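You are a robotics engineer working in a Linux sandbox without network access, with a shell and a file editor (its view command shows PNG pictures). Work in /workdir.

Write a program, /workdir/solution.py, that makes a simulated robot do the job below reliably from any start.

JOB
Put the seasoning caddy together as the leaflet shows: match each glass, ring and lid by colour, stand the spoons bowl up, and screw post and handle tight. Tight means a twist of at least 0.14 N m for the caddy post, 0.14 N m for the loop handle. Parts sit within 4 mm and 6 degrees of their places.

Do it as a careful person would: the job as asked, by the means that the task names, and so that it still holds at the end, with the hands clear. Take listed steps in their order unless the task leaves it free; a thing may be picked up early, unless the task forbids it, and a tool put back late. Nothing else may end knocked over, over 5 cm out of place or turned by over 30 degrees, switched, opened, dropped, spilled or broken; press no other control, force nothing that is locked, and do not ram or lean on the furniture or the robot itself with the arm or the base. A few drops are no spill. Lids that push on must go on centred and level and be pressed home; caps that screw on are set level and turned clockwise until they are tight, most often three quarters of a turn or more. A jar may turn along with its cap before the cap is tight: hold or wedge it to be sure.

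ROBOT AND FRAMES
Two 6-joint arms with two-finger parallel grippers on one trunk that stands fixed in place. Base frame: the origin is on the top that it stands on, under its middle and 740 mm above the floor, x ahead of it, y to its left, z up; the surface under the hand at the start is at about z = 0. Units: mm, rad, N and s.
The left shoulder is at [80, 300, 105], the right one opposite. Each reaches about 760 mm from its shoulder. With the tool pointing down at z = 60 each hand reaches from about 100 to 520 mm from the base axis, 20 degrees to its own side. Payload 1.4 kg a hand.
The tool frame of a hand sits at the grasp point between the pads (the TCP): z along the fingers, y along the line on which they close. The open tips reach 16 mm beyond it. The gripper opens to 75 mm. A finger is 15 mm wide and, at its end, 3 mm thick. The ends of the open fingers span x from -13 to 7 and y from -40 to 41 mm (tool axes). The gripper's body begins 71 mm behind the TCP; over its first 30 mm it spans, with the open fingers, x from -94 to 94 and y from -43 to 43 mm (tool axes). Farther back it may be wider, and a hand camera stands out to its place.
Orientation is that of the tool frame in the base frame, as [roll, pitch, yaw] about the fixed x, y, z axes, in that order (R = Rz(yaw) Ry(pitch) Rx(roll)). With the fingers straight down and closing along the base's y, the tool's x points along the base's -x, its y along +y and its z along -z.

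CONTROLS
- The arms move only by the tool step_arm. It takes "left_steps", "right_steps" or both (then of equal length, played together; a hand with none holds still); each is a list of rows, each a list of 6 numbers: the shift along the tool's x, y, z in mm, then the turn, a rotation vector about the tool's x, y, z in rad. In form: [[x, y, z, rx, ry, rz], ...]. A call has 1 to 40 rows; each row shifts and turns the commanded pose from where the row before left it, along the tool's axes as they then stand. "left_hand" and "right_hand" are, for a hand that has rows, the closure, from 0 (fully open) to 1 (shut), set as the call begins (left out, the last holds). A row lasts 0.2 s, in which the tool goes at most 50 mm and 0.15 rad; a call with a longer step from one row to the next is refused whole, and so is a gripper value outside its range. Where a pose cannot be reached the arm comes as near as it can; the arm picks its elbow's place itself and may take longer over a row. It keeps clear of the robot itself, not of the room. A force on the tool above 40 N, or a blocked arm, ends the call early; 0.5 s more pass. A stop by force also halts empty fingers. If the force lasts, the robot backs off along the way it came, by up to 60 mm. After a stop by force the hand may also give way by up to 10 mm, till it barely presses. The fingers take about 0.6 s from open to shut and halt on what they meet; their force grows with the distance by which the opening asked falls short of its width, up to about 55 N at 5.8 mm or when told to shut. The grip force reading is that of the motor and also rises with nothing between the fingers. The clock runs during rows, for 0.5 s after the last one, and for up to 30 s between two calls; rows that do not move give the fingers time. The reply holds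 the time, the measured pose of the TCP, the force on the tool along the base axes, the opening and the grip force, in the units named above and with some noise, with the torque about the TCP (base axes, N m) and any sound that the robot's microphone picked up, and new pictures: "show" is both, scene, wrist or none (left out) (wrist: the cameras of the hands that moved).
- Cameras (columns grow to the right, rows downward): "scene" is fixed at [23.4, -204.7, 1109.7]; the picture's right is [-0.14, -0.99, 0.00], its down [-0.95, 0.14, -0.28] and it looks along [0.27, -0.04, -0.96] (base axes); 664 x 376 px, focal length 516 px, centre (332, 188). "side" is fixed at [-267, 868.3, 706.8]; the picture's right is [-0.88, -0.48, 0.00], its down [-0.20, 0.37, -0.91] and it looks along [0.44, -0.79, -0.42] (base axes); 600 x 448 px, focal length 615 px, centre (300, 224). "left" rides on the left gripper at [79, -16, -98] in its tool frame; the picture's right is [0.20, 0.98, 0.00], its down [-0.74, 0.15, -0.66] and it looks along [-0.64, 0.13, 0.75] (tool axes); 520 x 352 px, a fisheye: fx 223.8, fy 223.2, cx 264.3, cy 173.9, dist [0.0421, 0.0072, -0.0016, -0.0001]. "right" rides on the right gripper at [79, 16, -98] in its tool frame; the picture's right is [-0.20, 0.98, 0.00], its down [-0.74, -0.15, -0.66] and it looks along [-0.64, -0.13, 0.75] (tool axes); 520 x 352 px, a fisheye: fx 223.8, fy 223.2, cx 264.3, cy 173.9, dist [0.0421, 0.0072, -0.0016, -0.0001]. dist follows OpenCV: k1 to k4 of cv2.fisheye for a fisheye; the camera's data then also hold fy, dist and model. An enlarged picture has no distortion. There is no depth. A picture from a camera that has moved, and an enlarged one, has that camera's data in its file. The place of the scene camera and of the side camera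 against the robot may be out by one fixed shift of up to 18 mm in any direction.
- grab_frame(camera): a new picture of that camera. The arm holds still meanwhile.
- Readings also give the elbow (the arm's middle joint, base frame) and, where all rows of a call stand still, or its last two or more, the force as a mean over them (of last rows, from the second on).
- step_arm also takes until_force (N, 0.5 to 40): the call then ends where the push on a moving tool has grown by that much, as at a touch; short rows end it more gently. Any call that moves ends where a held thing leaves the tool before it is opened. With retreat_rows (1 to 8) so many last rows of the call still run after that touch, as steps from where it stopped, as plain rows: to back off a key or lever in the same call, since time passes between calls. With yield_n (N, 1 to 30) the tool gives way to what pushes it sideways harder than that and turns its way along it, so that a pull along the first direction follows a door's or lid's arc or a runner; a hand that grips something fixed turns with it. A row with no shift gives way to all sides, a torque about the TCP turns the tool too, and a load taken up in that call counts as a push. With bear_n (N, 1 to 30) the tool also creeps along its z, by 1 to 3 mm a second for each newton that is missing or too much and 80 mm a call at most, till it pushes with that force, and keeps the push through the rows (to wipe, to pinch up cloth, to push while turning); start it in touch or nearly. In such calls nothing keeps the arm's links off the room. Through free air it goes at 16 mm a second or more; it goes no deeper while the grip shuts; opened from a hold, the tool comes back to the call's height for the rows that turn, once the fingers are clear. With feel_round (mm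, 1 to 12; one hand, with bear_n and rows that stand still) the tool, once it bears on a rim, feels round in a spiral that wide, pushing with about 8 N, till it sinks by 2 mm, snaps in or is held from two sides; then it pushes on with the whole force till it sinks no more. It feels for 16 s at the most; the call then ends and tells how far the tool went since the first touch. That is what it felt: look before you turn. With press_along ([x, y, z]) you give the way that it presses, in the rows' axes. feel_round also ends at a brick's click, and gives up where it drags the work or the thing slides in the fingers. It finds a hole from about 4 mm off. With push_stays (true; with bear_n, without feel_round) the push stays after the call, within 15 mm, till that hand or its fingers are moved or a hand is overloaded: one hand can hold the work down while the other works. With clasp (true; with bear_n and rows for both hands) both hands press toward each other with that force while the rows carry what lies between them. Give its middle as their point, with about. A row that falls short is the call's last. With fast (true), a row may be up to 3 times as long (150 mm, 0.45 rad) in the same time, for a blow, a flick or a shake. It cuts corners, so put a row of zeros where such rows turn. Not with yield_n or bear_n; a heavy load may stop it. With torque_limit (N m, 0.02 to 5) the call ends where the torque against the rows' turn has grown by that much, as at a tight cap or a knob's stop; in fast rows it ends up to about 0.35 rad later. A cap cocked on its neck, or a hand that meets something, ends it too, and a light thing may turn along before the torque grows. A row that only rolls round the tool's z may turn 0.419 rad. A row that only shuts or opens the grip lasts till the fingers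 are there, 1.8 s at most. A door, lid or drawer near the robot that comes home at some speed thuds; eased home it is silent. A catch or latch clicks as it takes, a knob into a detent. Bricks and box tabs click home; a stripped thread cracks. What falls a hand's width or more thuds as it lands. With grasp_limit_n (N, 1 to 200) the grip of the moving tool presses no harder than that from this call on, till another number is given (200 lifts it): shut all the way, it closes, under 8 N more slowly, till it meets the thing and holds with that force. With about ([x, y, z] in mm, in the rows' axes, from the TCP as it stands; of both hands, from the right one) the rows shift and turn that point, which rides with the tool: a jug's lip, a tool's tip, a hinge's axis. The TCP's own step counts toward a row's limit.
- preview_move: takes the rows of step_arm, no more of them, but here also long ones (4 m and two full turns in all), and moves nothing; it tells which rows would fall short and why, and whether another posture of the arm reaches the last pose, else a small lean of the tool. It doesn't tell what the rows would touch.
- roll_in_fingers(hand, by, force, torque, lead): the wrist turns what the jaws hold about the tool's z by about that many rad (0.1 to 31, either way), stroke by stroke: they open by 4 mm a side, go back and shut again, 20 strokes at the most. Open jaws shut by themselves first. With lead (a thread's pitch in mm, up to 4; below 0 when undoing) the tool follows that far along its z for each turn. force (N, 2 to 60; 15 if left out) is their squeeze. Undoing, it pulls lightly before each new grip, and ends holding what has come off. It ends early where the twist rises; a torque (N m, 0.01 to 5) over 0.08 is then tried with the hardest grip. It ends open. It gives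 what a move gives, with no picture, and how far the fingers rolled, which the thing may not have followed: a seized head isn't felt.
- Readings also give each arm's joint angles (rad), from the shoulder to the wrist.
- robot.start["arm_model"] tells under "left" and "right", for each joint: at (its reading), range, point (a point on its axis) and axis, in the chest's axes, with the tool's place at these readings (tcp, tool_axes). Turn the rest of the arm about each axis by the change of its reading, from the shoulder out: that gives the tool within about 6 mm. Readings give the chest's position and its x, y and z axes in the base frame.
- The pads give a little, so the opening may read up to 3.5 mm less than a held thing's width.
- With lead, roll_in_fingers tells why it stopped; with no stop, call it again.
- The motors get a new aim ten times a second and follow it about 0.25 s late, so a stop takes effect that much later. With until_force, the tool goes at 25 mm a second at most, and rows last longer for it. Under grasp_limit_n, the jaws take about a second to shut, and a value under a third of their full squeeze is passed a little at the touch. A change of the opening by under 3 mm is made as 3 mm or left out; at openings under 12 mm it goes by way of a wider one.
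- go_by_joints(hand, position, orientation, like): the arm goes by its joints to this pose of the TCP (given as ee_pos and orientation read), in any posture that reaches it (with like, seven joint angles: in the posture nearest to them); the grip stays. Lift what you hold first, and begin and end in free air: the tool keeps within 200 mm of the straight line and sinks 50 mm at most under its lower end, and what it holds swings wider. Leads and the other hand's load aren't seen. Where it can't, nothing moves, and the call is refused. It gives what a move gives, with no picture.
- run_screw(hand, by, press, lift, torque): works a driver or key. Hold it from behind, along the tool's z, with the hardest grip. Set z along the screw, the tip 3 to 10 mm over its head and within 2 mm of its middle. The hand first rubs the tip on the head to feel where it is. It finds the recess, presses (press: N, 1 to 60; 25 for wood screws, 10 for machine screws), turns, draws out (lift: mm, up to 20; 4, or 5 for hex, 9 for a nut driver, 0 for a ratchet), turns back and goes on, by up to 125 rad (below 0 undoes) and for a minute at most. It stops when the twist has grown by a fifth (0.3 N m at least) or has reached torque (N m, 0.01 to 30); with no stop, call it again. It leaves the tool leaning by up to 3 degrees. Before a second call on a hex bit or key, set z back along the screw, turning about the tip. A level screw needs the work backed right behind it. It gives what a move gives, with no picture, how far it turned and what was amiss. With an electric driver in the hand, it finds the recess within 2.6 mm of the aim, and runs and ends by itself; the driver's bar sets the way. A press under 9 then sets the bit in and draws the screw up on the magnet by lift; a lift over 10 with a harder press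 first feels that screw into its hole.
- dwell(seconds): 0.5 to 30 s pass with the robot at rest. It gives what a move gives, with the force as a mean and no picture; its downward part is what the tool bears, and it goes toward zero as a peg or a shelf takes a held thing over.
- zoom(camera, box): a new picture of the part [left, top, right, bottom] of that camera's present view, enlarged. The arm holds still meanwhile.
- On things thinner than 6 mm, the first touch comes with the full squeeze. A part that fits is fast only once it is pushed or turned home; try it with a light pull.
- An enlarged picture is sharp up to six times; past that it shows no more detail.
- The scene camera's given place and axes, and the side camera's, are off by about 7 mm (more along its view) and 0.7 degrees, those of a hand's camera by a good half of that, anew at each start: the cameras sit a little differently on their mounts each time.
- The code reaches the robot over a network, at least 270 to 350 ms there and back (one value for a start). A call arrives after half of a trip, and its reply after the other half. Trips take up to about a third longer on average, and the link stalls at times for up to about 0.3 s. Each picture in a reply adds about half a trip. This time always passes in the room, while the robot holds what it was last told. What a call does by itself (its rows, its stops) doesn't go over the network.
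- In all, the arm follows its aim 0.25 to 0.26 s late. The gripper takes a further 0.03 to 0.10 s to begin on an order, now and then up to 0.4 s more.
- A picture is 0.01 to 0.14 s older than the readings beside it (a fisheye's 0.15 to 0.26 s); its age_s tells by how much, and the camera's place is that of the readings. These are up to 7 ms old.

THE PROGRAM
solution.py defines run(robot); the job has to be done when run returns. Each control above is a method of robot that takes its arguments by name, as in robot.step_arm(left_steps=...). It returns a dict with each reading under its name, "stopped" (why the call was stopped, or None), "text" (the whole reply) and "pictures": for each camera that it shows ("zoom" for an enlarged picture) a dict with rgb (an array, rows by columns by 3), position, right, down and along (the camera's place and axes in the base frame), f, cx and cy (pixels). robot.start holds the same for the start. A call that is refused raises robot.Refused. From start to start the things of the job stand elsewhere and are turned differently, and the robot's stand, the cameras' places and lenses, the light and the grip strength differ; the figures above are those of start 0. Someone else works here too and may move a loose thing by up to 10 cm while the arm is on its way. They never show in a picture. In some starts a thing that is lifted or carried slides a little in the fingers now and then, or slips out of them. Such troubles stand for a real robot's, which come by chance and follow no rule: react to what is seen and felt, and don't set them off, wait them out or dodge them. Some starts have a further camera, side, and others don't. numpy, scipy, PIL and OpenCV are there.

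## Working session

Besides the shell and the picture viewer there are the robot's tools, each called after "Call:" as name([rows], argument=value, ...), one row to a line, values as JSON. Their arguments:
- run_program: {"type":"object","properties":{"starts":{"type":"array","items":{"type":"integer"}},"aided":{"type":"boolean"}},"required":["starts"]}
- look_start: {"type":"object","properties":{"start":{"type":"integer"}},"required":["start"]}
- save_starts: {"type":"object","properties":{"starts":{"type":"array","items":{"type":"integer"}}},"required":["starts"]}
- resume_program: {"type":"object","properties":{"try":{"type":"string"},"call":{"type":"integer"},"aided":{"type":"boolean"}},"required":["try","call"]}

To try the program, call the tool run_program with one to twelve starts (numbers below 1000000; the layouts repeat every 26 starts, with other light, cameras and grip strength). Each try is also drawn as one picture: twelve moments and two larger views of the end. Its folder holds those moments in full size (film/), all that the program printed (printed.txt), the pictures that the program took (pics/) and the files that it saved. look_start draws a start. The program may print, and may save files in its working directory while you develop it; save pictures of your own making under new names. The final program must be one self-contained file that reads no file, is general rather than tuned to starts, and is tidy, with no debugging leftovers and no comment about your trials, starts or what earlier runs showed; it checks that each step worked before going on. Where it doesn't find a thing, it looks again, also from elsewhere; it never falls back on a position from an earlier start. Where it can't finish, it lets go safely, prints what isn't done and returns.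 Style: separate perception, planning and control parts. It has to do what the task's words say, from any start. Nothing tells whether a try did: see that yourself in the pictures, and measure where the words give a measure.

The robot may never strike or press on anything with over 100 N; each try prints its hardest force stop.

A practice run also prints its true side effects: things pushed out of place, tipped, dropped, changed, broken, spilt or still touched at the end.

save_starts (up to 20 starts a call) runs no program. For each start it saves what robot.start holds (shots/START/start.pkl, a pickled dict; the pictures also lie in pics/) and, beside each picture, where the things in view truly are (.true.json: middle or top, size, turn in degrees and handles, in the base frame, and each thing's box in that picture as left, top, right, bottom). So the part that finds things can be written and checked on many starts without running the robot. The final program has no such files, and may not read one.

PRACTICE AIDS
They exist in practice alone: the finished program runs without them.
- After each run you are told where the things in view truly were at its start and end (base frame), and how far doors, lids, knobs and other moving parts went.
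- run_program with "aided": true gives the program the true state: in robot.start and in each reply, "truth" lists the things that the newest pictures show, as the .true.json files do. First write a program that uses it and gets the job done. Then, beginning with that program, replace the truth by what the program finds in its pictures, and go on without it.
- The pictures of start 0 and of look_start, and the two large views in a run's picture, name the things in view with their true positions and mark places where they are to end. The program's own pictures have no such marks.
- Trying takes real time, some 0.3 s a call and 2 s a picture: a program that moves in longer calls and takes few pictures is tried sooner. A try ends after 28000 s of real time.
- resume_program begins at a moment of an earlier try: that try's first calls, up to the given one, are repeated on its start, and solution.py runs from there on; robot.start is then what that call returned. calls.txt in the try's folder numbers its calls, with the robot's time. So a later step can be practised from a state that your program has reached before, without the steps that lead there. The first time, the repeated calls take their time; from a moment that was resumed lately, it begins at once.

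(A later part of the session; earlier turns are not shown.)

```bash
cd /workdir && cat src/40_world.py
```

```text
# ======================================================================================
# Perception: the joint estimate of things, arms and cameras
# ======================================================================================

def spread(across, up=None, slant=0.0, yaw=None):
    """Covariance of a pose from its scatter sideways, along z, in slant and about z."""
    up, yaw = across if up is None else up, slant if yaw is None else yaw
    return np.diag(np.square([across, across, up, slant, slant, yaw]) + 1e-10)


def resting(thing, pose, across, up, slant, yaw):
    """Covariance of a pose on the table from its scatter in the table's own directions."""
    carry = adjoint(inverse(pose) @ shift(*apply(pose, thing.shape.centre)[:2]))
    return carry @ spread(across, up, slant, yaw * bool(thing.yaw_range or is_lying(pose))) @ carry.T


def read_pose(reply, hand):
    pose = shift(*reply[f"{hand}_ee_pos"])
    pose[:3, :3] = Rotation.from_euler("xyz", reply[f"{hand}_orientation"]).as_matrix()
    return pose


def picture_pose(picture):
    pose = shift(*picture["position"])
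    axes = np.array([picture["right"], picture["down"], picture["along"]], float).T
    pose[:3, :3] = Rotation.from_matrix(axes).as_matrix()
    return pose


class Body:
    """Anything with an uncertain pose relative to a parent (None: the base frame)."""

    def __init__(self, name, shape=None, parent=None, local=np.eye(4)):
        self.name, self.shape, self.parent, self.local = name, shape, parent, local
        self.slot = None

    @property
    def pose(self):
        return self.local if self.parent is None else self.parent.pose @ self.local

    def sensitivity(self, size):
        """How the pose, in its own axes, depends on the errors of the whole estimate."""
        matrix = np.zeros((6, size))
        if self.parent is not None:
            matrix = adjoint(inverse(self.local)) @ self.parent.sensitivity(size)
        if self.slot is not None:
            matrix[:, self.slot] += np.eye(6)
        return matrix

    def correct(self, error):
        self.local = self.local @ twist(error)


class Tool:
    """A hand's true pose: its reading, corrected for joint offsets and for sag under weight."""

    OFFSET_SPREAD = np.array([1.5, 1.8, 2.0, 1.8, 1.5, 1.5]) * DEG
    SAG_SPREAD = np.array([0.01, 0.2, 0.35, 0.7, 0.6, 0.6]) * DEG

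    def __init__(self, hand, reading):
        self.kinematics, self.reading = KINEMATICS[hand], reading
        self.errors, self.payload, self.slot = np.zeros(12), 0.0, None
        self.joints_at_last_look = self.kinematics.joints(reading)

    def _deviation(self, joints):
        return self.errors[:6] + self.errors[6:] * self.kinematics.weight_torques(joints, self.payload)

    @property
    def pose(self):
        joints = self.kinematics.joints(self.reading)
        return self.kinematics.tool(joints + self._deviation(joints))

    def reading_for(self, pose):
        """What the arm reads when the tool truly is at this pose."""
        joints = self.kinematics.joints(pose)
        return self.kinematics.tool(joints - self._deviation(joints - self._deviation(joints)))

    def sensitivity(self, size):
        joints = self.kinematics.joints(self.reading)
        points, directions, tool = self.kinematics.axes(joints + self._deviation(joints))
        jacobian = np.c_[np.cross(directions, tool[:3, 3] - points) @ tool[:3, :3],
                         directions @ tool[:3, :3]].T
        matrix = np.zeros((6, size))
        matrix[:, self.slot] = np.c_[
            jacobian, jacobian * self.kinematics.weight_torques(joints, self.payload)]
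        return matrix

    def correct(self, error):
        self.errors = self.errors + error


class Estimate:
    """Extended Kalman filter over the errors of all tools, cameras and things."""

    def __init__(self):
        self.members, self.covariance = [], np.zeros((0, 0))

    def add(self, member, covariance):
        size = len(self.covariance)
        member.slot = slice(size, size + len(covariance))
        self.covariance = np.pad(self.covariance, (0, len(covariance)))
        self.covariance[member.slot, member.slot] = covariance
        self.members.append(member)
        return member

    def loosen(self, member, covariance):
        self.covariance[member.slot, member.slot] += covariance

    def put(self, body, parent, local, covariance):
        """Forgets what was known of a body's pose and starts anew."""
        body.parent, body.local = parent, local
        self.covariance[body.slot, :] = self.covariance[:, body.slot] = 0
        self.loosen(body, covariance)

    def hand_over(self, body, parent):
        """Lets a body ride on another parent from now on, where it is."""
        local, matrix = self.relative(body, parent)
        change = np.eye(len(self.covariance))
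        change[body.slot] = matrix
        self.covariance = change @ self.covariance @ change.T
        body.parent, body.local = parent, local

    def relative(self, body, other):
        """A body's pose in the axes of another, and how it depends on the errors."""
        size = len(self.covariance)
        if other is None:
            return body.pose, body.sensitivity(size)
        pose = inverse(other.pose) @ body.pose
        return pose, body.sensitivity(size) - adjoint(inverse(pose)) @ other.sensitivity(size)

    def expect(self, body, other):
        """A body's pose as a camera should see it, and its covariance, which allows for the
        flaws of the models."""
        pose, matrix = self.relative(body, other)
        sight, distance = np.r_[inverse(pose)[:3, 3], 0, 0, 0], norm(pose[:3, 3])
        flaws = 0.003**2 * np.outer(sight, sight) + spread(0.0007 * distance,
                                                           slant=0.001 * DEG * distance)
        return pose, matrix @ self.covariance @ matrix.T + flaws

    def _weigh(self, body, other, fit, covariance):
        """Best step from the expected pose, its covariance, and how likely the fit was."""
        offset = step_between(self.relative(body, other)[0], fit.pose)
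        pull = fit.pull + fit.information @ offset
        after = np.linalg.inv(np.linalg.inv(covariance) + fit.information)
        volume = np.linalg.slogdet(np.eye(6) + covariance @ fit.information)[1]
        return after @ pull, after, 0.5 * (pull @ after @ pull - volume)

    def likelihood(self, body, other, fit, extra):
        """Log-likelihood of a fit if the relative pose were less certain by extra."""
        return self._weigh(body, other, fit, self.expect(body, other)[1] + extra)[2]

    def take_in(self, body, other, fit):
        expected, covariance = self.expect(body, other)
        step, after, _ = self._weigh(body, other, fit, covariance)
        gain = self.covariance @ self.relative(body, other)[1].T @ np.linalg.inv(covariance)
        errors = gain @ step
        for member in self.members:
            member.correct(errors[member.slot])
        self.covariance = self.covariance - gain @ (covariance - after) @ gain.T
        self.covariance = (self.covariance + self.covariance.T) / 2


ON_TABLE = spread(1.0, 0.0, 0.0, 1.5 * DEG)
IN_HOLE = spread(0.3, 0.3, 0.6 * DEG, 2 * DEG)


class Thing(Body):
    """A thing of the job. yaw_range spans the turns about z in which it is sought (0: it is
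    round), quality is the least share of its edges that counts as seeing it, and lying is its
    slant when it has fallen over.

    found tells that it has a place, sure that nothing speaks against that place, and play how
    it can shift on its parent when it is disturbed."""

    def __init__(self, name, shape, yaw_range=0.0, mass=0.0, quality=0.45, lying=None):
        super().__init__(name, shape)
        self.yaw_range, self.mass, self.quality, self.lying = yaw_range, mass, quality, lying
        self.found, self.sure, self.play = False, False, ON_TABLE

    @property
    def held(self):
        return isinstance(self.parent, Tool)

    def chain(self):
        """This thing and all things that it rests on."""
        return [self] + (self.parent.chain() if isinstance(self.parent, Thing) else [])

    def lying_pose(self):
        """Its pose when it lies on the table, with its middle over the origin."""
        pose = turn("x", self.lying) @ shift(*-self.shape.centre)
        return shift(z=-apply(pose, self.shape.points)[:, 2].min()) @ pose

    def both_ways(self, pose):
        """A pose and, if the thing lies in it, the same with its ends swapped."""
        middle = shift(*apply(pose, self.shape.centre))
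        return [pose, middle @ turn("z", math.pi) @ inverse(middle) @ pose][:1 + is_lying(pose)]

    def rest_poses(self):
        """The ways in which it may be found on the table."""
        yaws = np.arange(-self.yaw_range / 2, self.yaw_range / 2 + 1e-3, 10 * DEG)
        poses = list(turn("z", yaw_of(self.pose) + yaws))
        if self.lying:
            poses += list(turn("z", np.arange(36) * 10 * DEG) @ self.lying_pose())
        return poses


class World:
    """Looks with the cameras and keeps the estimate of where everything is."""

    WORK_AREA, STRAY = (30, 640, -760, 580), 220
    DISTURBANCES = ((0.0, 0.0), (1.5, -4.0), (6.0, -8.0))

    def __init__(self, robot):
        self.robot, self.estimate = robot, Estimate()
        self.tools, self.cameras, self.mounts, self.lenses, self.tones = {}, {}, {}, {}, {}
        self.openings = {hand: robot.start[f"{hand}_opening"] for hand in HANDS}
        for name in (*HANDS, "scene"):
            picture = robot.start["pictures"][name]
            self.lenses[name], self.tones[name] = Lens.of(picture), table_tone(picture["rgb"])
            if name == "scene":
                camera = Body(name, None, None, picture_pose(picture))
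                self.cameras[name] = self.estimate.add(camera, spread(14, 18, 0.7 * DEG))
                continue
            tool = self.tools[name] = self.estimate.add(
                Tool(name, read_pose(robot.start, name)),
                np.diag(np.r_[Tool.OFFSET_SPREAD, Tool.SAG_SPREAD]**2))
            self.mounts[name] = inverse(tool.reading) @ picture_pose(picture)
            self.cameras[name] = self.estimate.add(Body(name, None, tool, self.mounts[name]),
                                                   spread(3.5, slant=0.35 * DEG))
        self.things, self.clutter = [], 0.0
        self.enlargement = int(np.clip(round(
            self.cameras["scene"].pose[2, 3] / self.lenses["scene"].focal[0] / 1.1), 2, 4))
        self.foot = self._new("foot", FOOT)
        self.frame = self._new("ring frame", FRAME, 2 * math.pi, 0.1)
        self.rack = self._new("spoon rack", RACK, math.pi)
        self.stand = self._new("stand", STAND, math.pi)
        self.leaflet = self._new("leaflet", LEAFLET, 120 * DEG, quality=0.3)
        self.lids = {name: self._new(f"{name} lid", lid_shape(colour), 0, 0.02, 0.42)
                     for name, colour in COLOURS.items()}
        self.glasses = {name: self._new(f"{name} glass", glass_shape(colour), 0, 0.2, 0.35)
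                        for name, colour in COLOURS.items()}
        self.post = self._new("post", POST, 0, 0.1, 0.4, 90 * DEG)
        self.handle = self._new("loop handle", HANDLE, math.pi, 0.06, 0.4, 97 * DEG)
        self.spoons = [self._new(f"spoon {k + 1}", SPOON, math.pi, 0.01, 0.35, 90 * DEG)
                       for k in range(4)]

    def _new(self, *details, **more):
        self.things.append(self.estimate.add(Thing(*details, **more), spread(0)))
        return self.things[-1]

    def put(self, thing, parent, local, covariance, play):
        self.estimate.put(thing, parent, local, covariance)
        thing.play, thing.found, thing.sure = play, True, True

    # ---- pictures ---------------------------------------------------------------------

    def _view(self, name, picture):
        if name in HANDS:
            tool = self.tools[name]
            tool.reading = picture_pose(picture) @ inverse(self.mounts[name])
            joints = tool.kinematics.joints(tool.reading)
            travel = np.minimum(np.abs(joints - tool.joints_at_last_look), 1.0)
            tool.joints_at_last_look = joints
            drift = (0.025 * DEG)**2 + (0.15 * DEG)**2 * travel
            self.estimate.loosen(tool, np.diag(np.r_[drift, np.zeros(6)]))
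        return View(picture["rgb"], Lens.of(picture), table_tone(picture["rgb"], self.tones[name]))

    def wide_view(self, hand):
        return self._view(hand, self.robot.grab_frame(camera=hand)["pictures"][hand])

    def close_view(self, hand, bodies):
        """An enlarged picture that takes in the bodies wherever they may well be."""
        lens, pixels = self.lenses[hand], []
        for body in bodies:
            pose, covariance = self.estimate.expect(body, self.cameras[hand])
            slack = 10 + 2.5 * math.sqrt(np.trace(covariance[:3, :3]))
            points = apply(pose, body.shape.points)
            pixels += [lens.project(points + slack * np.array(way)) for way in
                       ((1, 0, 0), (-1, 0, 0), (0, 1, 0), (0, -1, 0))]
        pixels = np.clip(np.vstack(pixels), 0, lens.size)
        middle = (pixels.min(axis=0) + pixels.max(axis=0)) / 2
        half = np.clip(np.ptp(pixels, axis=0).max() / 2, 85, 150)
        middle = np.clip(middle, half, lens.size - half)
        area = [int(value) for value in (*(middle - half), *(middle + half))]
        return self._view(hand, self.robot.zoom(camera=hand, box=area)["pictures"]["zoom"])

    def scene_view(self):
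        """The scene camera's picture, made sharper over the work area by enlarged tiles."""
        area = self.WORK_AREA
        picture = self.robot.grab_frame(camera="scene")["pictures"]["scene"]
        lens, camera, factor = Lens.of(picture), self.cameras["scene"].pose, self.enlargement
        mosaic = cv2.resize(picture["rgb"], None, fx=factor, fy=factor, interpolation=cv2.INTER_CUBIC)
        sharp = Lens(lens.focal * factor, lens.centre * factor, lens.size * factor)
        places = np.mgrid[area[0]:area[1]:30, area[2]:area[3]:30, 0:1].reshape(3, -1).T
        pixels = lens.project(apply(inverse(camera), places))
        pixels, tile = pixels[lens.shows(pixels)], lens.size // factor
        origin = pixels.min(axis=0).astype(int) if len(pixels) else 0
        for cell in np.unique((pixels - origin) // tile, axis=0):
            corner = np.minimum(origin + cell * tile, lens.size - tile)
            zoom = self.robot.zoom(camera="scene", box=[int(v) for v in (*corner, *(corner + tile))])
            paste_tile(mosaic, sharp, zoom["pictures"]["zoom"])
        return View(mosaic, sharp, table_tone(picture["rgb"]))

    def _scene(self, name, things):
        """The things and what the camera sees of the robot, as (shape, pose in camera axes) pairs."""
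        to_camera = inverse(self.cameras[name].pose)
        others = [(thing.shape, to_camera @ thing.pose) for thing in things if thing.found]
        if name in HANDS:
            tool = inverse(self.cameras[name].local)
            return others + [(fingers_shape(self.openings[name]), tool), (PALM, tool)]
        return others + [(link, to_camera) for hand in HANDS for link in arm_shapes(hand, self.tools[hand].pose)]

    # ---- measuring --------------------------------------------------------------------

    def calibrate_camera(self, hand):
        """Finds how the hand's camera sits on its mount from the outline of the fingers."""
        camera = self.cameras[hand]
        fingers = Body("fingers", fingers_shape(self.openings[hand]), self.tools[hand])
        view = self.close_view(hand, [fingers])
        pose, covariance = self.estimate.expect(fingers, camera)
        fit = fit_shape(view, fingers.shape, pose, covariance, [(PALM, pose)])
        if fit.quality > 0.3:
            self.estimate.take_in(fingers, camera, fit)
        return fit.quality > 0.3

    def _disturbance(self, name, view, thing):
        """What may have shifted since it was last seen, each with its play, and the covariance
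        that a disturbance of that size adds to the view of a thing."""
        matrix = self.estimate.relative(thing, self.cameras[name])[1]
        loose = [(member, member.play) for member in thing.chain()]
        if name in HANDS and thing.chain()[-1].parent is not self.tools[name]:
            loose.append((self.tools[name], np.diag([(0.06 * DEG)**2] * 6 + [0] * 6)))
        loose = [(member, play) for member, play in loose if member not in view.settled]
        return loose, sum(matrix[:, m.slot] @ play @ matrix[:, m.slot].T for m, play in loose)

    def measure(self, name, view, thing):
        """Fits a thing near where it is expected; tells whether it is there, or None if that
        place is out of sight."""
        camera = self.cameras[name]
        others = self._scene(name, [other for other in self.things if other is not thing])
        pose, covariance = self.estimate.expect(thing, camera)
        loose, extra = self._disturbance(name, view, thing)
        fit = fit_shape(view, thing.shape, pose, covariance + 0.8**2 * extra, others)
        if fit.information is None:
            return None
        if loose and fit.quality < thing.quality + 0.25:
            wider = fit_shape(view, thing.shape, pose, covariance + 5**2 * extra, others)
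            fit = wider if wider.quality > fit.quality + 0.05 else fit
        if fit.quality < thing.quality:
            return False
        size = max(self.DISTURBANCES, key=lambda case: case[1] + self.estimate.likelihood(
            thing, camera, fit, case[0]**2 * extra))[0]
        for member, play in loose:
            self.estimate.loosen(member, size**2 * play)
            view.settled.add(member)
        self.estimate.take_in(thing, camera, fit)
        thing.sure = True
        return True

    def look(self, hand, *things):
        """Takes one picture and tells for each thing whether it is where it was expected."""
        view = self.close_view(hand, things)
        return [self.measure(hand, view, thing) for thing in things]

    def _best_match(self, name, view, thing, area):
        """The best fit of a thing resting on the table within an area, and its rough pose; None
        unless edges, colours and surroundings all speak for it."""
        camera = self.cameras[name].pose
        others = self._scene(name, [other for other in self.things if other.sure and thing not in other.chain()])
        fresh = view.without(others, self.clutter if name == "scene" and thing.lying else 0.0)
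        best, best_score = None, 0.0
        places = colour_candidates(fresh, camera, thing.shape, thing.rest_poses(), area, 4)
        for place in (way for place in places for way in thing.both_ways(place)):
            pose = inverse(camera) @ place
            if name in HANDS and (norm(pose[:3, 3]) > 550 or not view.lens.shows(
                    view.lens.project(apply(pose, thing.shape.points))).all()):
                continue
            sight = np.r_[inverse(pose)[:3, 3] * 0.008, 0, 0, 0]
            covariance = np.outer(sight, sight) + resting(
                thing, place, max(5, thing.shape.radius / 10), 1, 0.5 * DEG, 7 * DEG)
            fit = fit_shape(view, thing.shape, pose, covariance, others)
            colour = colour_agreement(fresh, thing.shape, fit.pose, others)
            around = table_around(view, thing.shape, fit.pose, others)
            overlap = min(shape.distance(apply(inverse(other) @ fit.pose, thing.shape.points)).min()
                          for shape, other in others)
            score = fit.quality + min(colour, 0.5) + 0.5 * around
            if min(fit.quality, around) > thing.quality and colour > 0.2 and overlap > -6 and score > best_score:
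                best, best_score = (fit, place), score
            if best_score > 1.6 and not thing.lying:
                break
        return best

    def search(self, name, view, thing):
        """Seeks a thing on the table: round its last place, if it has one, and then anywhere."""
        near = np.repeat(thing.pose[:2, 3], 2) + np.tile([-self.STRAY, self.STRAY], 2)
        match = (thing.found and self._best_match(name, view, thing, near)
                 or self._best_match(name, view, thing, self.WORK_AREA))
        if match:
            fit, place = match
            uneven = 1.0 * (thing.lying is not None)
            self.put(thing, None, place, resting(thing, place, 60, 0.15 + uneven, (0.1 + uneven) * DEG, 0.5),
                     ON_TABLE + resting(thing, place, uneven, uneven, uneven * DEG, 0))
            self.estimate.take_in(thing, self.cameras[name], fit)
            if thing is self.frame.parent:
                self.estimate.loosen(self.frame, spread(0, yaw=12 * DEG))
        return bool(match)

    def missing(self):
        return [thing for thing in self.things if not thing.sure and not thing.held]

    def seek(self, name, view):
        """Searches a picture for all that is missing. The small parts come on their holders."""
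        for thing in self.missing():
            if thing.found or not thing.lying:
                self.search(name, view, thing)
        if self.stand.found and not self.post.found:
            far = math.copysign(STAND_PLACE, self.stand.pose[0, 0])
            for thing, place in ((self.post, -far), (self.handle, far)):
                self.put(thing, self.stand, shift(place, 0, STAND_TOP) @ turn("z", math.pi / 2),
                         spread(2.5, 0.4, 0.3 * DEG, 3 * DEG if thing.yaw_range else 0), ON_TABLE)
        if self.rack.found and not self.spoons[0].found:
            for spoon, place in zip(self.spoons, RACK_HOLES):
                self.put(spoon, self.rack, shift(place, 0, RACK_FLOOR) @ turn("z", math.pi / 2),
                         spread(1.5, 0.4, 3 * DEG, 6 * DEG), IN_HOLE)

    def survey(self, name="scene"):
        """Checks all that stands on the table in a camera's view, and seeks what is missing."""
        first = not any(thing.found for thing in self.things)
        view = self.scene_view() if name == "scene" else self.wide_view(name)
        for thing in self.things:
            if thing.sure and thing.parent is None and self.measure(name, view, thing) is False:
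                thing.sure = name in HANDS
        self.seek(name, view)
        if first:
            rest = view.without(self._scene(name, self.things)).maps[MIRROR]
            self.clutter = cv2.dilate(cv2.erode(rest, np.ones((9, 9))), np.ones((19, 19)))

    # ---- gripping and letting go ------------------------------------------------------

    def gripped(self, hand, thing, aligns):
        """The fingers have shut on a thing: it is now midway between them and along their pads.
        With aligns, they have also turned it square to themselves."""
        tool = self.tools[hand]
        local = inverse(tool.pose) @ thing.pose
        axis = unit(local[:3, 2] * [1, 0, 1])
        pinch = apply(local, [0, 0, (GRIP_POINT - local[:3, 3]) @ local[:3, 2]]) * [1, 0, 1]
        origin = pinch - axis * ((GRIP_POINT - local[:3, 3]) @ local[:3, 2])
        axes = np.c_[np.cross([0, 1, 0], axis), [0, 1, 0], axis]
        yaw = yaw_of(axes.T @ local[:3, :3])
        local[:3, :3], local[:3, 3] = axes, origin
        local = local @ turn("z", round(yaw / (math.pi / 2)) * math.pi / 2 if aligns else yaw)
        carry = adjoint(inverse(local) @ shift(*pinch))
        known, play = (carry @ np.diag(np.square(scatter)) @ carry.T + spread(0, yaw=yaw_scatter)
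                       for scatter, yaw_scatter in (
                           ([0.8, 0.3, 0.8, 0.5 * DEG, 1.5 * DEG, 0], 1.5 * DEG * bool(thing.yaw_range)),
                           ([0.8, 0.1, 1.2, 0.3 * DEG, 1.5 * DEG, 0], 0.5 * DEG * bool(thing.yaw_range))))
        self.put(thing, tool, local, known, play)
        tool.payload = thing.mass

    def let_go(self, hand, thing, seat):
        """The fingers have opened: the thing is expected to have settled into its seat."""
        self.estimate.hand_over(thing, seat.base)
        if seat.base is None:
            thing.play = spread(1.0, slant=1.5 * DEG)
            self.estimate.loosen(thing, thing.play)
        else:
            proud = np.clip(thing.local[2, 3] - seat.place[2], 0, THREAD_START) * seat.threaded
            self.put(thing, seat.base, shift(*seat.place) @ shift(z=proud) @ turn("z", yaw_of(thing.local)),
                     2 * seat.play, seat.play)
        self.tools[hand].payload = 0.0

    @staticmethod
    def secured(thing):
        """A thing has been seen in its seat: it may still turn there, but hardly shift."""
        thing.play = np.diag(np.diag(thing.play) * [0.1, 0.1, 0.1, 0.1, 0.1, 1.0])

    def lose(self, hand, thing, seat):
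        """A thing has slipped out of the fingers: into its seat, if it was over it, or onto the table."""
        x, y = thing.pose[:2, 3]
        over_seat = seat is not None and norm(seat.position[:2] - [x, y]) < 10
        local = (shift(*seat.place) @ turn("z", yaw_of(thing.pose) - yaw_of(seat.base.pose)) if over_seat
                 else shift(x, y) @ turn("z", yaw_of(thing.pose)))
        self.put(thing, seat.base if over_seat else None, local,
                 spread(2.0, 3.0, 3 * DEG, 10 * DEG * bool(thing.yaw_range)),
                 seat.play if over_seat else ON_TABLE)
        self.tools[hand].payload, thing.sure = 0.0, False

    def screwed(self, thing, angle):
        """A thing on a thread has been turned clockwise by this angle."""
        thing.local = thing.local @ shift(z=-THREAD_PITCH * angle / (2 * math.pi)) @ turn("z", -angle)
        self.estimate.loosen(thing, spread(0.1, 0.3, 0.1 * DEG, 4 * DEG * bool(thing.yaw_range)))
        self.estimate.loosen(self.foot, spread(0.5, 0))
        self.estimate.loosen(self.frame, spread(0, yaw=0.5 * DEG))
```

```bash
cd /workdir && cat src/50_plan.py
```

```text
# ======================================================================================
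# Planning: clearance, grasps and routes
# ======================================================================================

JOINT_MARGIN, LOWEST_GRIP = 2.5 * DEG, 9.0


def column(*steps):
    """A stack of cylinders, each given by its radius and the height of its top."""
    bottoms = [0] + [top for _, top in steps]
    corners = [corner for (radius, top), bottom in zip(steps, bottoms)
               for corner in ((radius, bottom), (radius, top))]
    return Lathe([(*corner, HAND) for corner in [(0, 0), *corners, (0, bottoms[-1])]])


# The room that the robot keeps free round its trunk and round the base of each arm.
ROBOT_PARTS = [(Shape(column((58, 60), (35, 600))), np.eye(4))] + [
    (Shape(column((69, 118), (42, 220)), box(64, 224, 63, HAND)), shift(3) @ shift(*arm.base[:2]))
    for arm in KINEMATICS.values()]


def hand_spheres(opening):
    """Centres (tool axes) and radii of spheres that fill the fingers, palm, wrist and camera."""
    spheres, table = [], np.array(FINGER[::-1], float)
    for z in (14.5, 10, 5, -1, -8, -16, -25, -34, -43, -52):
        near, far, thick, thin = (np.interp(z, table[:, 0], values) for values in table.T[1:])
        for share in np.linspace(0, 1, 2 + int((near - far) / 11)):
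            radius = (thick + share * (thin - thick)) / 2
            x = near - radius + share * (far - near + 2 * radius)
            spheres += [(x, side * (opening / 2 + radius), z, radius) for side in (-1, 1)]
    spheres += [(x, y, -79, 12) for x in np.linspace(-83, -3, 6) for y in np.linspace(-32, 32, 5)]
    spheres += [(x, y, -62, 9) for x in np.linspace(-84, -2, 6)
                for y in np.linspace(-1, 1, 4) * max(opening / 2 + 16, 23)]
    spheres += [(-44, 0, z, 36) for z in (-105, -135, -165)] + [(-82, 0, -98, 20)]
    spheres += [(x, 0, -112, 14) for x in (5, 25, 45, 62)] + [(85, y, -105, 21) for y in (-16, 16)]
    spheres = np.array(spheres, float)
    return spheres[:, :3], spheres[:, 3]


def gaps(centres, radii, obstacles, enough=40.0):
    """For each row of spheres, the least gap to the obstacles, up to enough."""
    gap = np.full(centres.shape[:-1], enough)
    radii = np.broadcast_to(radii, gap.shape)
    for shape, pose in obstacles:
        near = norm(centres - apply(pose, shape.centre)) < shape.radius + radii + enough
        if near.any():
            distance = shape.distance(apply(inverse(pose), centres[near])) - radii[near]
            gap[near] = np.minimum(gap[near], distance)
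    return gap.min(axis=-1)


def heading_of(tool):
    return np.arctan2(-tool[..., 0, 1], tool[..., 1, 1])


def tilt_of(tool):
    return np.arctan2(-tool[..., 2, 0], -tool[..., 2, 2])


def grip_pose(place, heading, tilt):
    """Tool pose that has the finger ends at a place."""
    return shift(*place) @ attitude(heading, tilt) @ shift(*-GRIP_POINT)


@dataclass
class Grip:
    """A way to take a part: at which height on its axis, how wide it is there, and, unless
    it is round, along which direction of its own the hand heads. barred is a range of tilts
    against that axis at which the fingers would shut on a wider piece of it."""
    height: float
    width: float
    direction: float = None
    penalty: float = 0.0
    barred: tuple = (0.0, 0.0)

    @property
    def pick_opening(self):
        return min(75.0, self.width + 22)

    @property
    def release_opening(self):
        return min(75.0, self.width + 9)

    def place(self, pose):
        """Where the finger ends go for a part at this pose."""
        return np.maximum(apply(pose, [0, 0, self.height]), [-np.inf, -np.inf, LOWEST_GRIP])

    def overhang(self, part, pose):
        """How far a part at this pose stands up between the fingers."""
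        return apply(pose, part.shape.points)[:, 2].max() - self.place(pose)[2]

    def headings(self, pose):
        """The two headings that suit a part at this pose, or None if all do."""
        if is_lying(pose):
            return math.atan2(pose[1, 2], pose[0, 2]) + np.array([0, math.pi])
        return None if self.direction is None else yaw_of(pose) + self.direction + np.array([0, math.pi])


@dataclass
class Seat:
    """Where a part belongs: its place on a base (None: the table), how deep it goes in, its play
    there, what to look at to find the place, and how closely the part has to be lined up with it.
    It is pushed home with a force or let go for the last of the way, the drop."""
    base: Thing
    place: tuple
    depth: float
    play: np.ndarray
    landmarks: tuple
    tolerance: float = 0.9
    push: float = 5.0
    drop: float = 0.0
    threaded: bool = False
    attitude: np.ndarray = None

    @property
    def position(self):
        return np.array(self.place, float) if self.base is None else apply(self.base.pose, self.place)

    def pose(self, spin=0.0, height=0.0):
        """The part's pose on the seat, turned and raised; without an attitude it is upright."""
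        rest = np.eye(4) if self.attitude is None else self.attitude
        return shift(*self.position + [0, 0, height]) @ turn("z", spin) @ rest

    def holds(self, part):
        """Whether the part has been seen to sit here; on a thread it may yet stand proud."""
        offset = part.pose[:3, 3] - self.position
        return (part.sure and part.parent is self.base and norm(offset[:2]) < 3.5
                and -4.0 < offset[2] < 2.5 + THREAD_START * self.threaded
                and slant_of(part.pose) < 5.5 * DEG)

    def spin_cost(self, spin):
        return 8 * wrap(spin)**2 * (self.attitude is not None)

    def lifts(self):
        """Heights over the seat through which the hand has to bring the part straight down."""
        return np.linspace(self.drop, max(self.depth + 10, self.drop + 30), 4)


@dataclass
class Pick:
    """How one hand is to take a part."""
    hand: str
    grip: Grip
    heading: float
    tilt: float
    cost: float = 0.0


@dataclass
class Swing:
    """The range of headings through which a hand can turn a part, clockwise from first to last,
    and how it can come down on the part and rise from it."""
    tilt: float
    first: float
    last: float
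    entry: Pick


class Planner:
    """Judges tool poses by reach and clearance in the world as it is estimated."""

    TILT_STEP = 5 * DEG
    TILTS = np.arange(-11, 19) * TILT_STEP
    SPINS = np.arange(-36, 36) * 5 * DEG

    def __init__(self, world):
        self.world = world

    def obstacles(self, *without):
        """All that stands about, apart from things in a hand."""
        return [(thing.shape, thing.pose) for thing in self.world.things
                if thing.found and thing not in without and thing.chain()[-1].parent is None]

    def joints(self, hand, poses):
        """Joint angles as the arm would read them."""
        return KINEMATICS[hand].joints(poses) - self.world.tools[hand].errors[:6]

    def reach(self, hand, poses):
        return KINEMATICS[hand].margin(self.joints(hand, poses))

    def within_limits(self, hand, poses):
        """The poses, with the wrist swung out and drawn in as far as the limits demand."""
        kinematics = KINEMATICS[hand]
        joints = kinematics.limited(kinematics.tool(self.joints(hand, poses)), 0.8 * JOINT_MARGIN)
        return kinematics.tool(joints + self.world.tools[hand].errors[:6])

    def clearance(self, hand, poses, opening, obstacles, load=None):
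        """Least gap of hand, forearm and load (a thing in the hand) at each of the tool poses.
        The robot keeps clear of itself by its readings, so that gap is reckoned from these too."""
        kinematics = KINEMATICS[hand]
        centres, radii = hand_spheres(opening)
        may_touch_table = 10.0 * (centres[:, 2] > 0)
        if load is not None:
            centres = np.vstack([centres, apply(load.local, load.shape.points[::2])])
        radii = np.r_[radii, np.full(len(centres) - len(radii), 2.0), [42] * 5]

        def spheres(joints):
            links = kinematics.links(joints)
            elbow, wrist, knuckle = (links[k][..., :3, 3] for k in (2, 3, 4))
            arm = [wrist + share * (elbow - wrist) for share in (0, 0.2, 0.4)]
            arm += [(knuckle + wrist) / 2, knuckle + 45 * links[3][..., :3, 0]]
            return np.concatenate([apply(links[-1], centres), np.stack(arm, axis=-2)], axis=-2)

        true, read = spheres(kinematics.joints(poses)), spheres(self.joints(hand, poses))
        table = true[..., 2] - radii + np.pad(may_touch_table, (0, len(radii) - len(may_touch_table)))
        own = np.minimum(gaps(read, radii, ROBOT_PARTS, 22.0), gaps(true, radii, ROBOT_PARTS, 16.0) + 6)
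        return np.min([table.min(axis=-1), gaps(true, radii, obstacles), 2 * own - 2], axis=0)

    def costs(self, hand, poses, opening, lifts, obstacles, own=(), lenient=False):
        """Cost of each tool pose, from which the hand has to rise by the lifts and should be able
        to rise farther. own are the obstacles that the open fingers may pass closely."""
        margin, grace = (0.3 * JOINT_MARGIN, 2.0) if lenient else (JOINT_MARGIN, 0.0)
        raised = shift(z=np.reshape(lifts, (-1,) + (1,) * (poses.ndim - 2))) @ poses
        reach = self.reach(hand, raised).min(axis=0)
        usable, gap = reach > margin, np.full(reach.shape, np.inf)
        for level in raised:
            if usable.any():
                here = self.clearance(hand, level[usable], opening, obstacles) + grace
                gap[usable] = np.minimum(here, gap[usable])
                usable &= gap > 1.0
        if own and usable.any():
            centres, radii = hand_spheres(opening + 30)
            gap[usable] = np.minimum(gap[usable], gaps(apply(poses[usable], centres), radii, own) + 4)
        roll = self.joints(hand, poses)[..., 5]
        cramped = np.maximum(margin - self.reach(hand, shift(z=45) @ raised[-1]), 0)
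        cost = (30 / np.maximum(gap, 0.1) + 8 * DEG / np.maximum(reach, 1e-3) + 12 * cramped
                + 0.5 * roll**2 + 4 * (tilt_of(poses) - 15 * DEG)**2)
        return np.where(usable & (gap > 1.0), cost, np.inf)

    def headings(self, hand, place):
        return KINEMATICS[hand].bearing(place) + np.arange(-11, 12) * 10 * DEG

    def stances(self, hand, place, headings, *details):
        """Cost of each tilt (rows) and heading (columns) for having the finger ends at a place."""
        return self.costs(hand, grip_pose(place, headings[None], self.TILTS[:, None]), *details)

    # ---- picking and placing ----------------------------------------------------------

    def pick(self, part, pose, grips, seat, tried=()):
        """The best way to take a part at this pose so that the same hand can bring it to a seat,
        or None. Ways that were tried before are shunned."""
        obstacles, best = self.obstacles(part), None
        righting = slant_of(pose) - slant_of(seat.pose())
        for hand, grip in itertools.product(HANDS, grips):
            source, target = grip.place(pose), grip.place(seat.pose())
            headings, ends = grip.headings(pose), self.headings(hand, target)
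            headings = self.headings(hand, source) if headings is None else headings
            lifts = np.linspace(0, min(grip.overhang(part, pose) + 12, 40), 3)
            taking = self.stances(hand, source, headings, grip.pick_opening, lifts, obstacles,
                                  [(part.shape, pose)])
            if not np.isfinite(taking).any():
                continue
            placing = self.stances(hand, target, ends, grip.release_opening, seat.lifts(), obstacles)
            for row, index in np.argwhere(np.isfinite(taking)):
                heading, tilt = headings[index], self.TILTS[row]
                leaning = math.cos(heading - math.atan2(pose[1, 2], pose[0, 2]))
                later = row + round(leaning * righting / self.TILT_STEP)
                if not 0 <= later < len(self.TILTS) or (
                        grip.barred[0] < tilt + leaning * slant_of(pose) < grip.barred[1]):
                    continue
                spins = ends - heading - yaw_of(seat.pose() @ inverse(pose))
                cost = taking[row, index] + (placing[later] + seat.spin_cost(spins)).min() + grip.penalty
                cost += sum(5 * math.exp(-(wrap(heading - old.heading)**2 + (tilt - old.tilt)**2) / 0.2)
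                            for old in tried if old.hand == hand)
                if cost < (np.inf if best is None else best.cost):
                    best = Pick(hand, grip, heading, tilt, cost)
        return best

    def spin(self, hand, load, grip, seat):
        """The best turn about the vertical at which to seat the load, or None."""
        costs = self.costs(hand, seat.pose(self.SPINS) @ inverse(load.local), grip.release_opening,
                           seat.lifts(), self.obstacles(), lenient=True)
        costs = costs + seat.spin_cost(self.SPINS)
        return self.SPINS[costs.argmin()] if np.isfinite(costs.min()) else None

    def table_seats(self, part):
        """Free spots on the table where a part can rest as it does now, the handiest first."""
        spots = np.mgrid[190:390:40, -360:361:40, 20:21].reshape(3, -1).T.astype(float)
        room = gaps(spots[:, None], part.shape.radius, self.obstacles(part) + ROBOT_PARTS, 70.0)
        out = np.min([norm(spots[:, :2] - arm.base[:2]) for arm in KINEMATICS.values()], axis=0)
        worth = room - 0.2 * np.abs(out - 270) - 0.05 * norm(spots - part.pose[:3, 3])
        worth[room < 20] = -np.inf
        lying = part.lying and (part.shape is SPOON or slant_of(part.pose) > 45 * DEG)
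        while np.isfinite(worth.max()):
            spot = spots[worth.argmax()] * [1, 1, 0]
            worth[norm(spots[:, :2] - spot[:2]) < 110] = -np.inf
            for spin in np.arange(4) * math.pi / 2 if lying else (None,):
                yield Seat(None, tuple(spot), 0.0, ON_TABLE, (), tolerance=5.0,
                           attitude=None if spin is None else turn("z", spin) @ part.lying_pose())

    def detour(self, part, grips, seat, tried):
        """A way to take a part to a spot on the table from which it can go on to its seat."""
        for spot in itertools.islice(self.table_seats(part), 12):
            if self.pick(part, spot.pose(), grips, seat) is not None:
                first = self.pick(part, part.pose, grips, spot, tried)
                if first is not None:
                    return first, spot
        raise Trouble(f"no hand can bring the {part.name} to its place")

    def swing(self, part, grips, nearby):
        """The best way to turn a seated part; a hand that is nearby is preferred."""
        obstacles, best, best_worth = self.obstacles(part), None, -np.inf
        loose = Grip(grips[0].height, max(grip.width for grip in grips))
        place, is_round = loose.place(part.pose), grips[0].direction is None
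        for hand in HANDS:
            headings = self.headings(hand, place)
            entries = self.stances(hand, place, headings, loose.pick_opening, (0, 20, 45, 65), obstacles)
            row, index = np.unravel_index(entries.argmin(), entries.shape)
            entry = Pick(hand, loose, headings[index], self.TILTS[row], entries.min())
            turning = self.stances(hand, place, headings, loose.pick_opening, (-6, 6), obstacles)
            for tilt, usable in zip(self.TILTS, np.isfinite(turning + entry.cost)):
                run = np.flatnonzero(usable)
                for run in np.split(run, np.flatnonzero(np.diff(run) > 1) + 1) if usable[index] else ():
                    sweep = headings[run[-1]] - headings[run[0]]
                    used = min(sweep if is_round else (sweep + 1e-6) // (math.pi / 2) * math.pi / 2, math.pi)
                    worth = used + 0.3 * (sweep - used) - 1.5 * (abs(tilt) + tilt**2) + 0.25 * (hand in nearby)
                    if index in run and used > 40 * DEG and worth > best_worth:
                        middle = (headings[run[-1]] + headings[run[0]]) / 2
                        best, best_worth = Swing(tilt, middle + used / 2, middle - used / 2, entry), worth
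        if best is None:
            raise Trouble(f"no hand can turn the {part.name}")
        return best

    # ---- routes -----------------------------------------------------------------------

    @staticmethod
    def _sweep(hand, start, end, height, radius, veer):
        """Poses that rise from start, swing round the arm's base at a height, keeping within a
        range of radii, and come down to end; and how far along the way each of them is.
        With veer, the path runs that far to the side between its ends."""
        kinematics, corners = KINEMATICS[hand], []
        for pose in (start, end):
            bearing = kinematics.bearing(pose[:3, 3])
            corners.append([bearing, norm(pose[:2, 3] - kinematics.base[:2]), pose[2, 3],
                            bearing + wrap(heading_of(pose) - bearing)])
        (bearing_a, out_a, z_a, heading_a), (bearing_b, out_b, z_b, heading_b) = corners
        high_a, high_b = max(z_a, height), max(z_b, height)
        stops = np.array([(0, out_a, z_a, 0), (0, out_a, min(high_a, z_a + 30), 0),
                          (0, np.clip(out_a, *radius), high_a, veer), (1, np.clip(out_b, *radius), high_b, veer),
                          (1, out_b, min(high_b, z_b + 30), 0), (1, out_b, z_b, 0)])
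        swing = abs(bearing_b - bearing_a) * max(out_a, out_b) + 200 * abs(heading_b - heading_a)
        tilting = step_between(start, turn("z", heading_a - heading_b) @ end) * [0, 0, 0, 1, 1, 1]
        length = np.r_[0, np.cumsum(norm(np.diff(stops, axis=0) * [swing + 200 * norm(tilting), 1, 1, 1]))]
        along = np.unique(np.r_[np.linspace(0, length[-1], 2 + int(length[-1] / 15)), length])
        share, out, z, aside = (np.interp(along, length, values) for values in stops.T)
        bearing = bearing_a + share * (bearing_b - bearing_a) + aside / out
        poses = turn("z", share * (heading_b - heading_a)) @ start @ twist(np.outer(share, tilting))
        poses[:, :3, 3] = np.c_[kinematics.base[0] + out * np.cos(bearing),
                                kinematics.base[1] + out * np.sin(bearing), z]
        return poses, along

    def route(self, hand, start, end, load=None, wanted=25.0):
        """The lowest path that keeps well clear and does not tip a filled load."""
        obstacles, opening = self.obstacles(), self.world.openings[hand]
        at_start, at_end = self.clearance(hand, np.array([start, end]), opening, obstacles, load)
        least_reach = min(1 * DEG, self.reach(hand, np.array([start, end])).min() - 0.1 * DEG)
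        best, best_lack, lowest = None, 0.7 * wanted, min(start[2, 3], end[2, 3])
        for veer, height in itertools.product((0, -70, 70, -140, 140), np.arange(lowest, max(320, lowest + 1), 20)):
            effort = 0.02 * (height - lowest) + 5.0 * bool(veer) + 0.01 * abs(veer)
            for radius in ((0, 800), (0, 420), (0, 330), (230, 800), (0, 240)):
                if best_lack <= effort:
                    break
                poses, along = self._sweep(hand, start, end, height, radius, veer)
                poses[1:-1] = self.within_limits(hand, poses[1:-1])
                tipped = load in self.world.glasses.values() and (
                    (poses[1:] @ load.local)[:, 2, 2].min() < math.cos(12 * DEG))
                if tipped or self.reach(hand, poses).min() < least_reach:
                    continue
                allowed = np.minimum(at_start + 0.3 * along, at_end + 0.3 * (along[-1] - along)) - 1
                gap = self.clearance(hand, poses, opening, obstacles, load)
                lack = max(0.0, (np.minimum(allowed, wanted) - gap).max()) + effort
                if lack < best_lack and gap.min() > min(at_start, at_end, 8) - 3:
                    best, best_lack = poses, lack
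        if best is None:
            raise Trouble(f"no clear way for the {hand} arm")
        return best

    def clearest(self, hand, poses, opening, load=None):
        """The first of these poses that leaves ample room, or else the roomiest."""
        poses = self.within_limits(hand, poses)
        gap = self.clearance(hand, poses, opening, self.obstacles(), load)
        gap[self.reach(hand, poses) < 1 * DEG] = -np.inf
        return poses[(np.minimum(gap, 22) - 0.3 * np.arange(len(gap))).argmax()]

    def lookout(self, hand, pose, opening, distance):
        """A clear pose drawn back from this one, from which the camera sees the same place."""
        shares = np.array([0.7, 0.5, 0.3, 0.0, 0.0])
        lifts = distance * np.array([0.5, 0.65, 0.8, 1.0, 0.4])
        return self.clearest(hand, shift(z=lifts) @ pose @ shift(z=-distance * shares), opening)

    def hover(self, hand, load, seat, spin):
        """A clear pose for the load a little over its seat, out from the middle of the caddy."""
        outward = (seat.position - self.world.foot.pose[:3, 3]) * [1, 1, 0]
        outward = outward / max(norm(outward), 40.0)
        offsets = [out * outward + [0, 0, seat.depth + up] for up in (24, 40, 60) for out in (0, 9, 18)]
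        poses = shift(*np.transpose(offsets)) @ seat.pose(spin) @ inverse(load.local)
        return self.clearest(hand, poses, self.world.openings[hand], load)

    def rise(self, hand, pose, load):
        """A path straight up until hand and load are in the clear."""
        poses = self.within_limits(hand, shift(z=np.arange(10, 111, 10)) @ pose)
        gap = self.clearance(hand, poses, self.world.openings[hand], self.obstacles(), load)
        return poses[:3 + np.minimum(gap[2:], 20).argmax()]

    def aside(self, hand, pose, load):
        """A pose at this height, as far round from the caddy as the table goes."""
        base = KINEMATICS[hand].base
        swing = wrap(KINEMATICS[hand].sign * -40 * DEG - KINEMATICS[hand].bearing(pose[:3, 3]))
        pose = shift(*base) @ turn("z", swing) @ shift(*-base) @ pose
        return self.clearest(hand, shift(z=np.arange(0, 100, 20)) @ pose, self.world.openings[hand], load)

    def overviews(self, hand):
        """Clear tool poses from which the hand's camera sees the whole caddy, from two sides."""
        place = self.world.foot.pose[:3, 3]
        for side in (-1, 1):
            heading = KINEMATICS[hand].bearing(place) + side * 35 * DEG
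            poses = shift(*place) @ turn("z", heading) @ shift(-130, 0, np.arange(190, 280, 20))
            yield self.clearest(hand, poses @ attitude(0.0, 20 * DEG), 75.0)

    @staticmethod
    def parking(hand):
        side = -KINEMATICS[hand].sign
        return shift(60, 600 * side, 230) @ attitude(side * math.pi / 2, 25 * DEG)

    def viewpoints(self, hand):
        """Tool poses from which the hand's camera overlooks its part of the table."""
        base, side = KINEMATICS[hand].base, -KINEMATICS[hand].sign
        bearings = side * np.array([35, -45, 0]) * DEG
        places = shift(base[0] + 270 * np.cos(bearings), base[1] + 270 * np.sin(bearings), 220)
        return self.within_limits(hand, places @ attitude(bearings - side * math.pi / 2, -20 * DEG))
```

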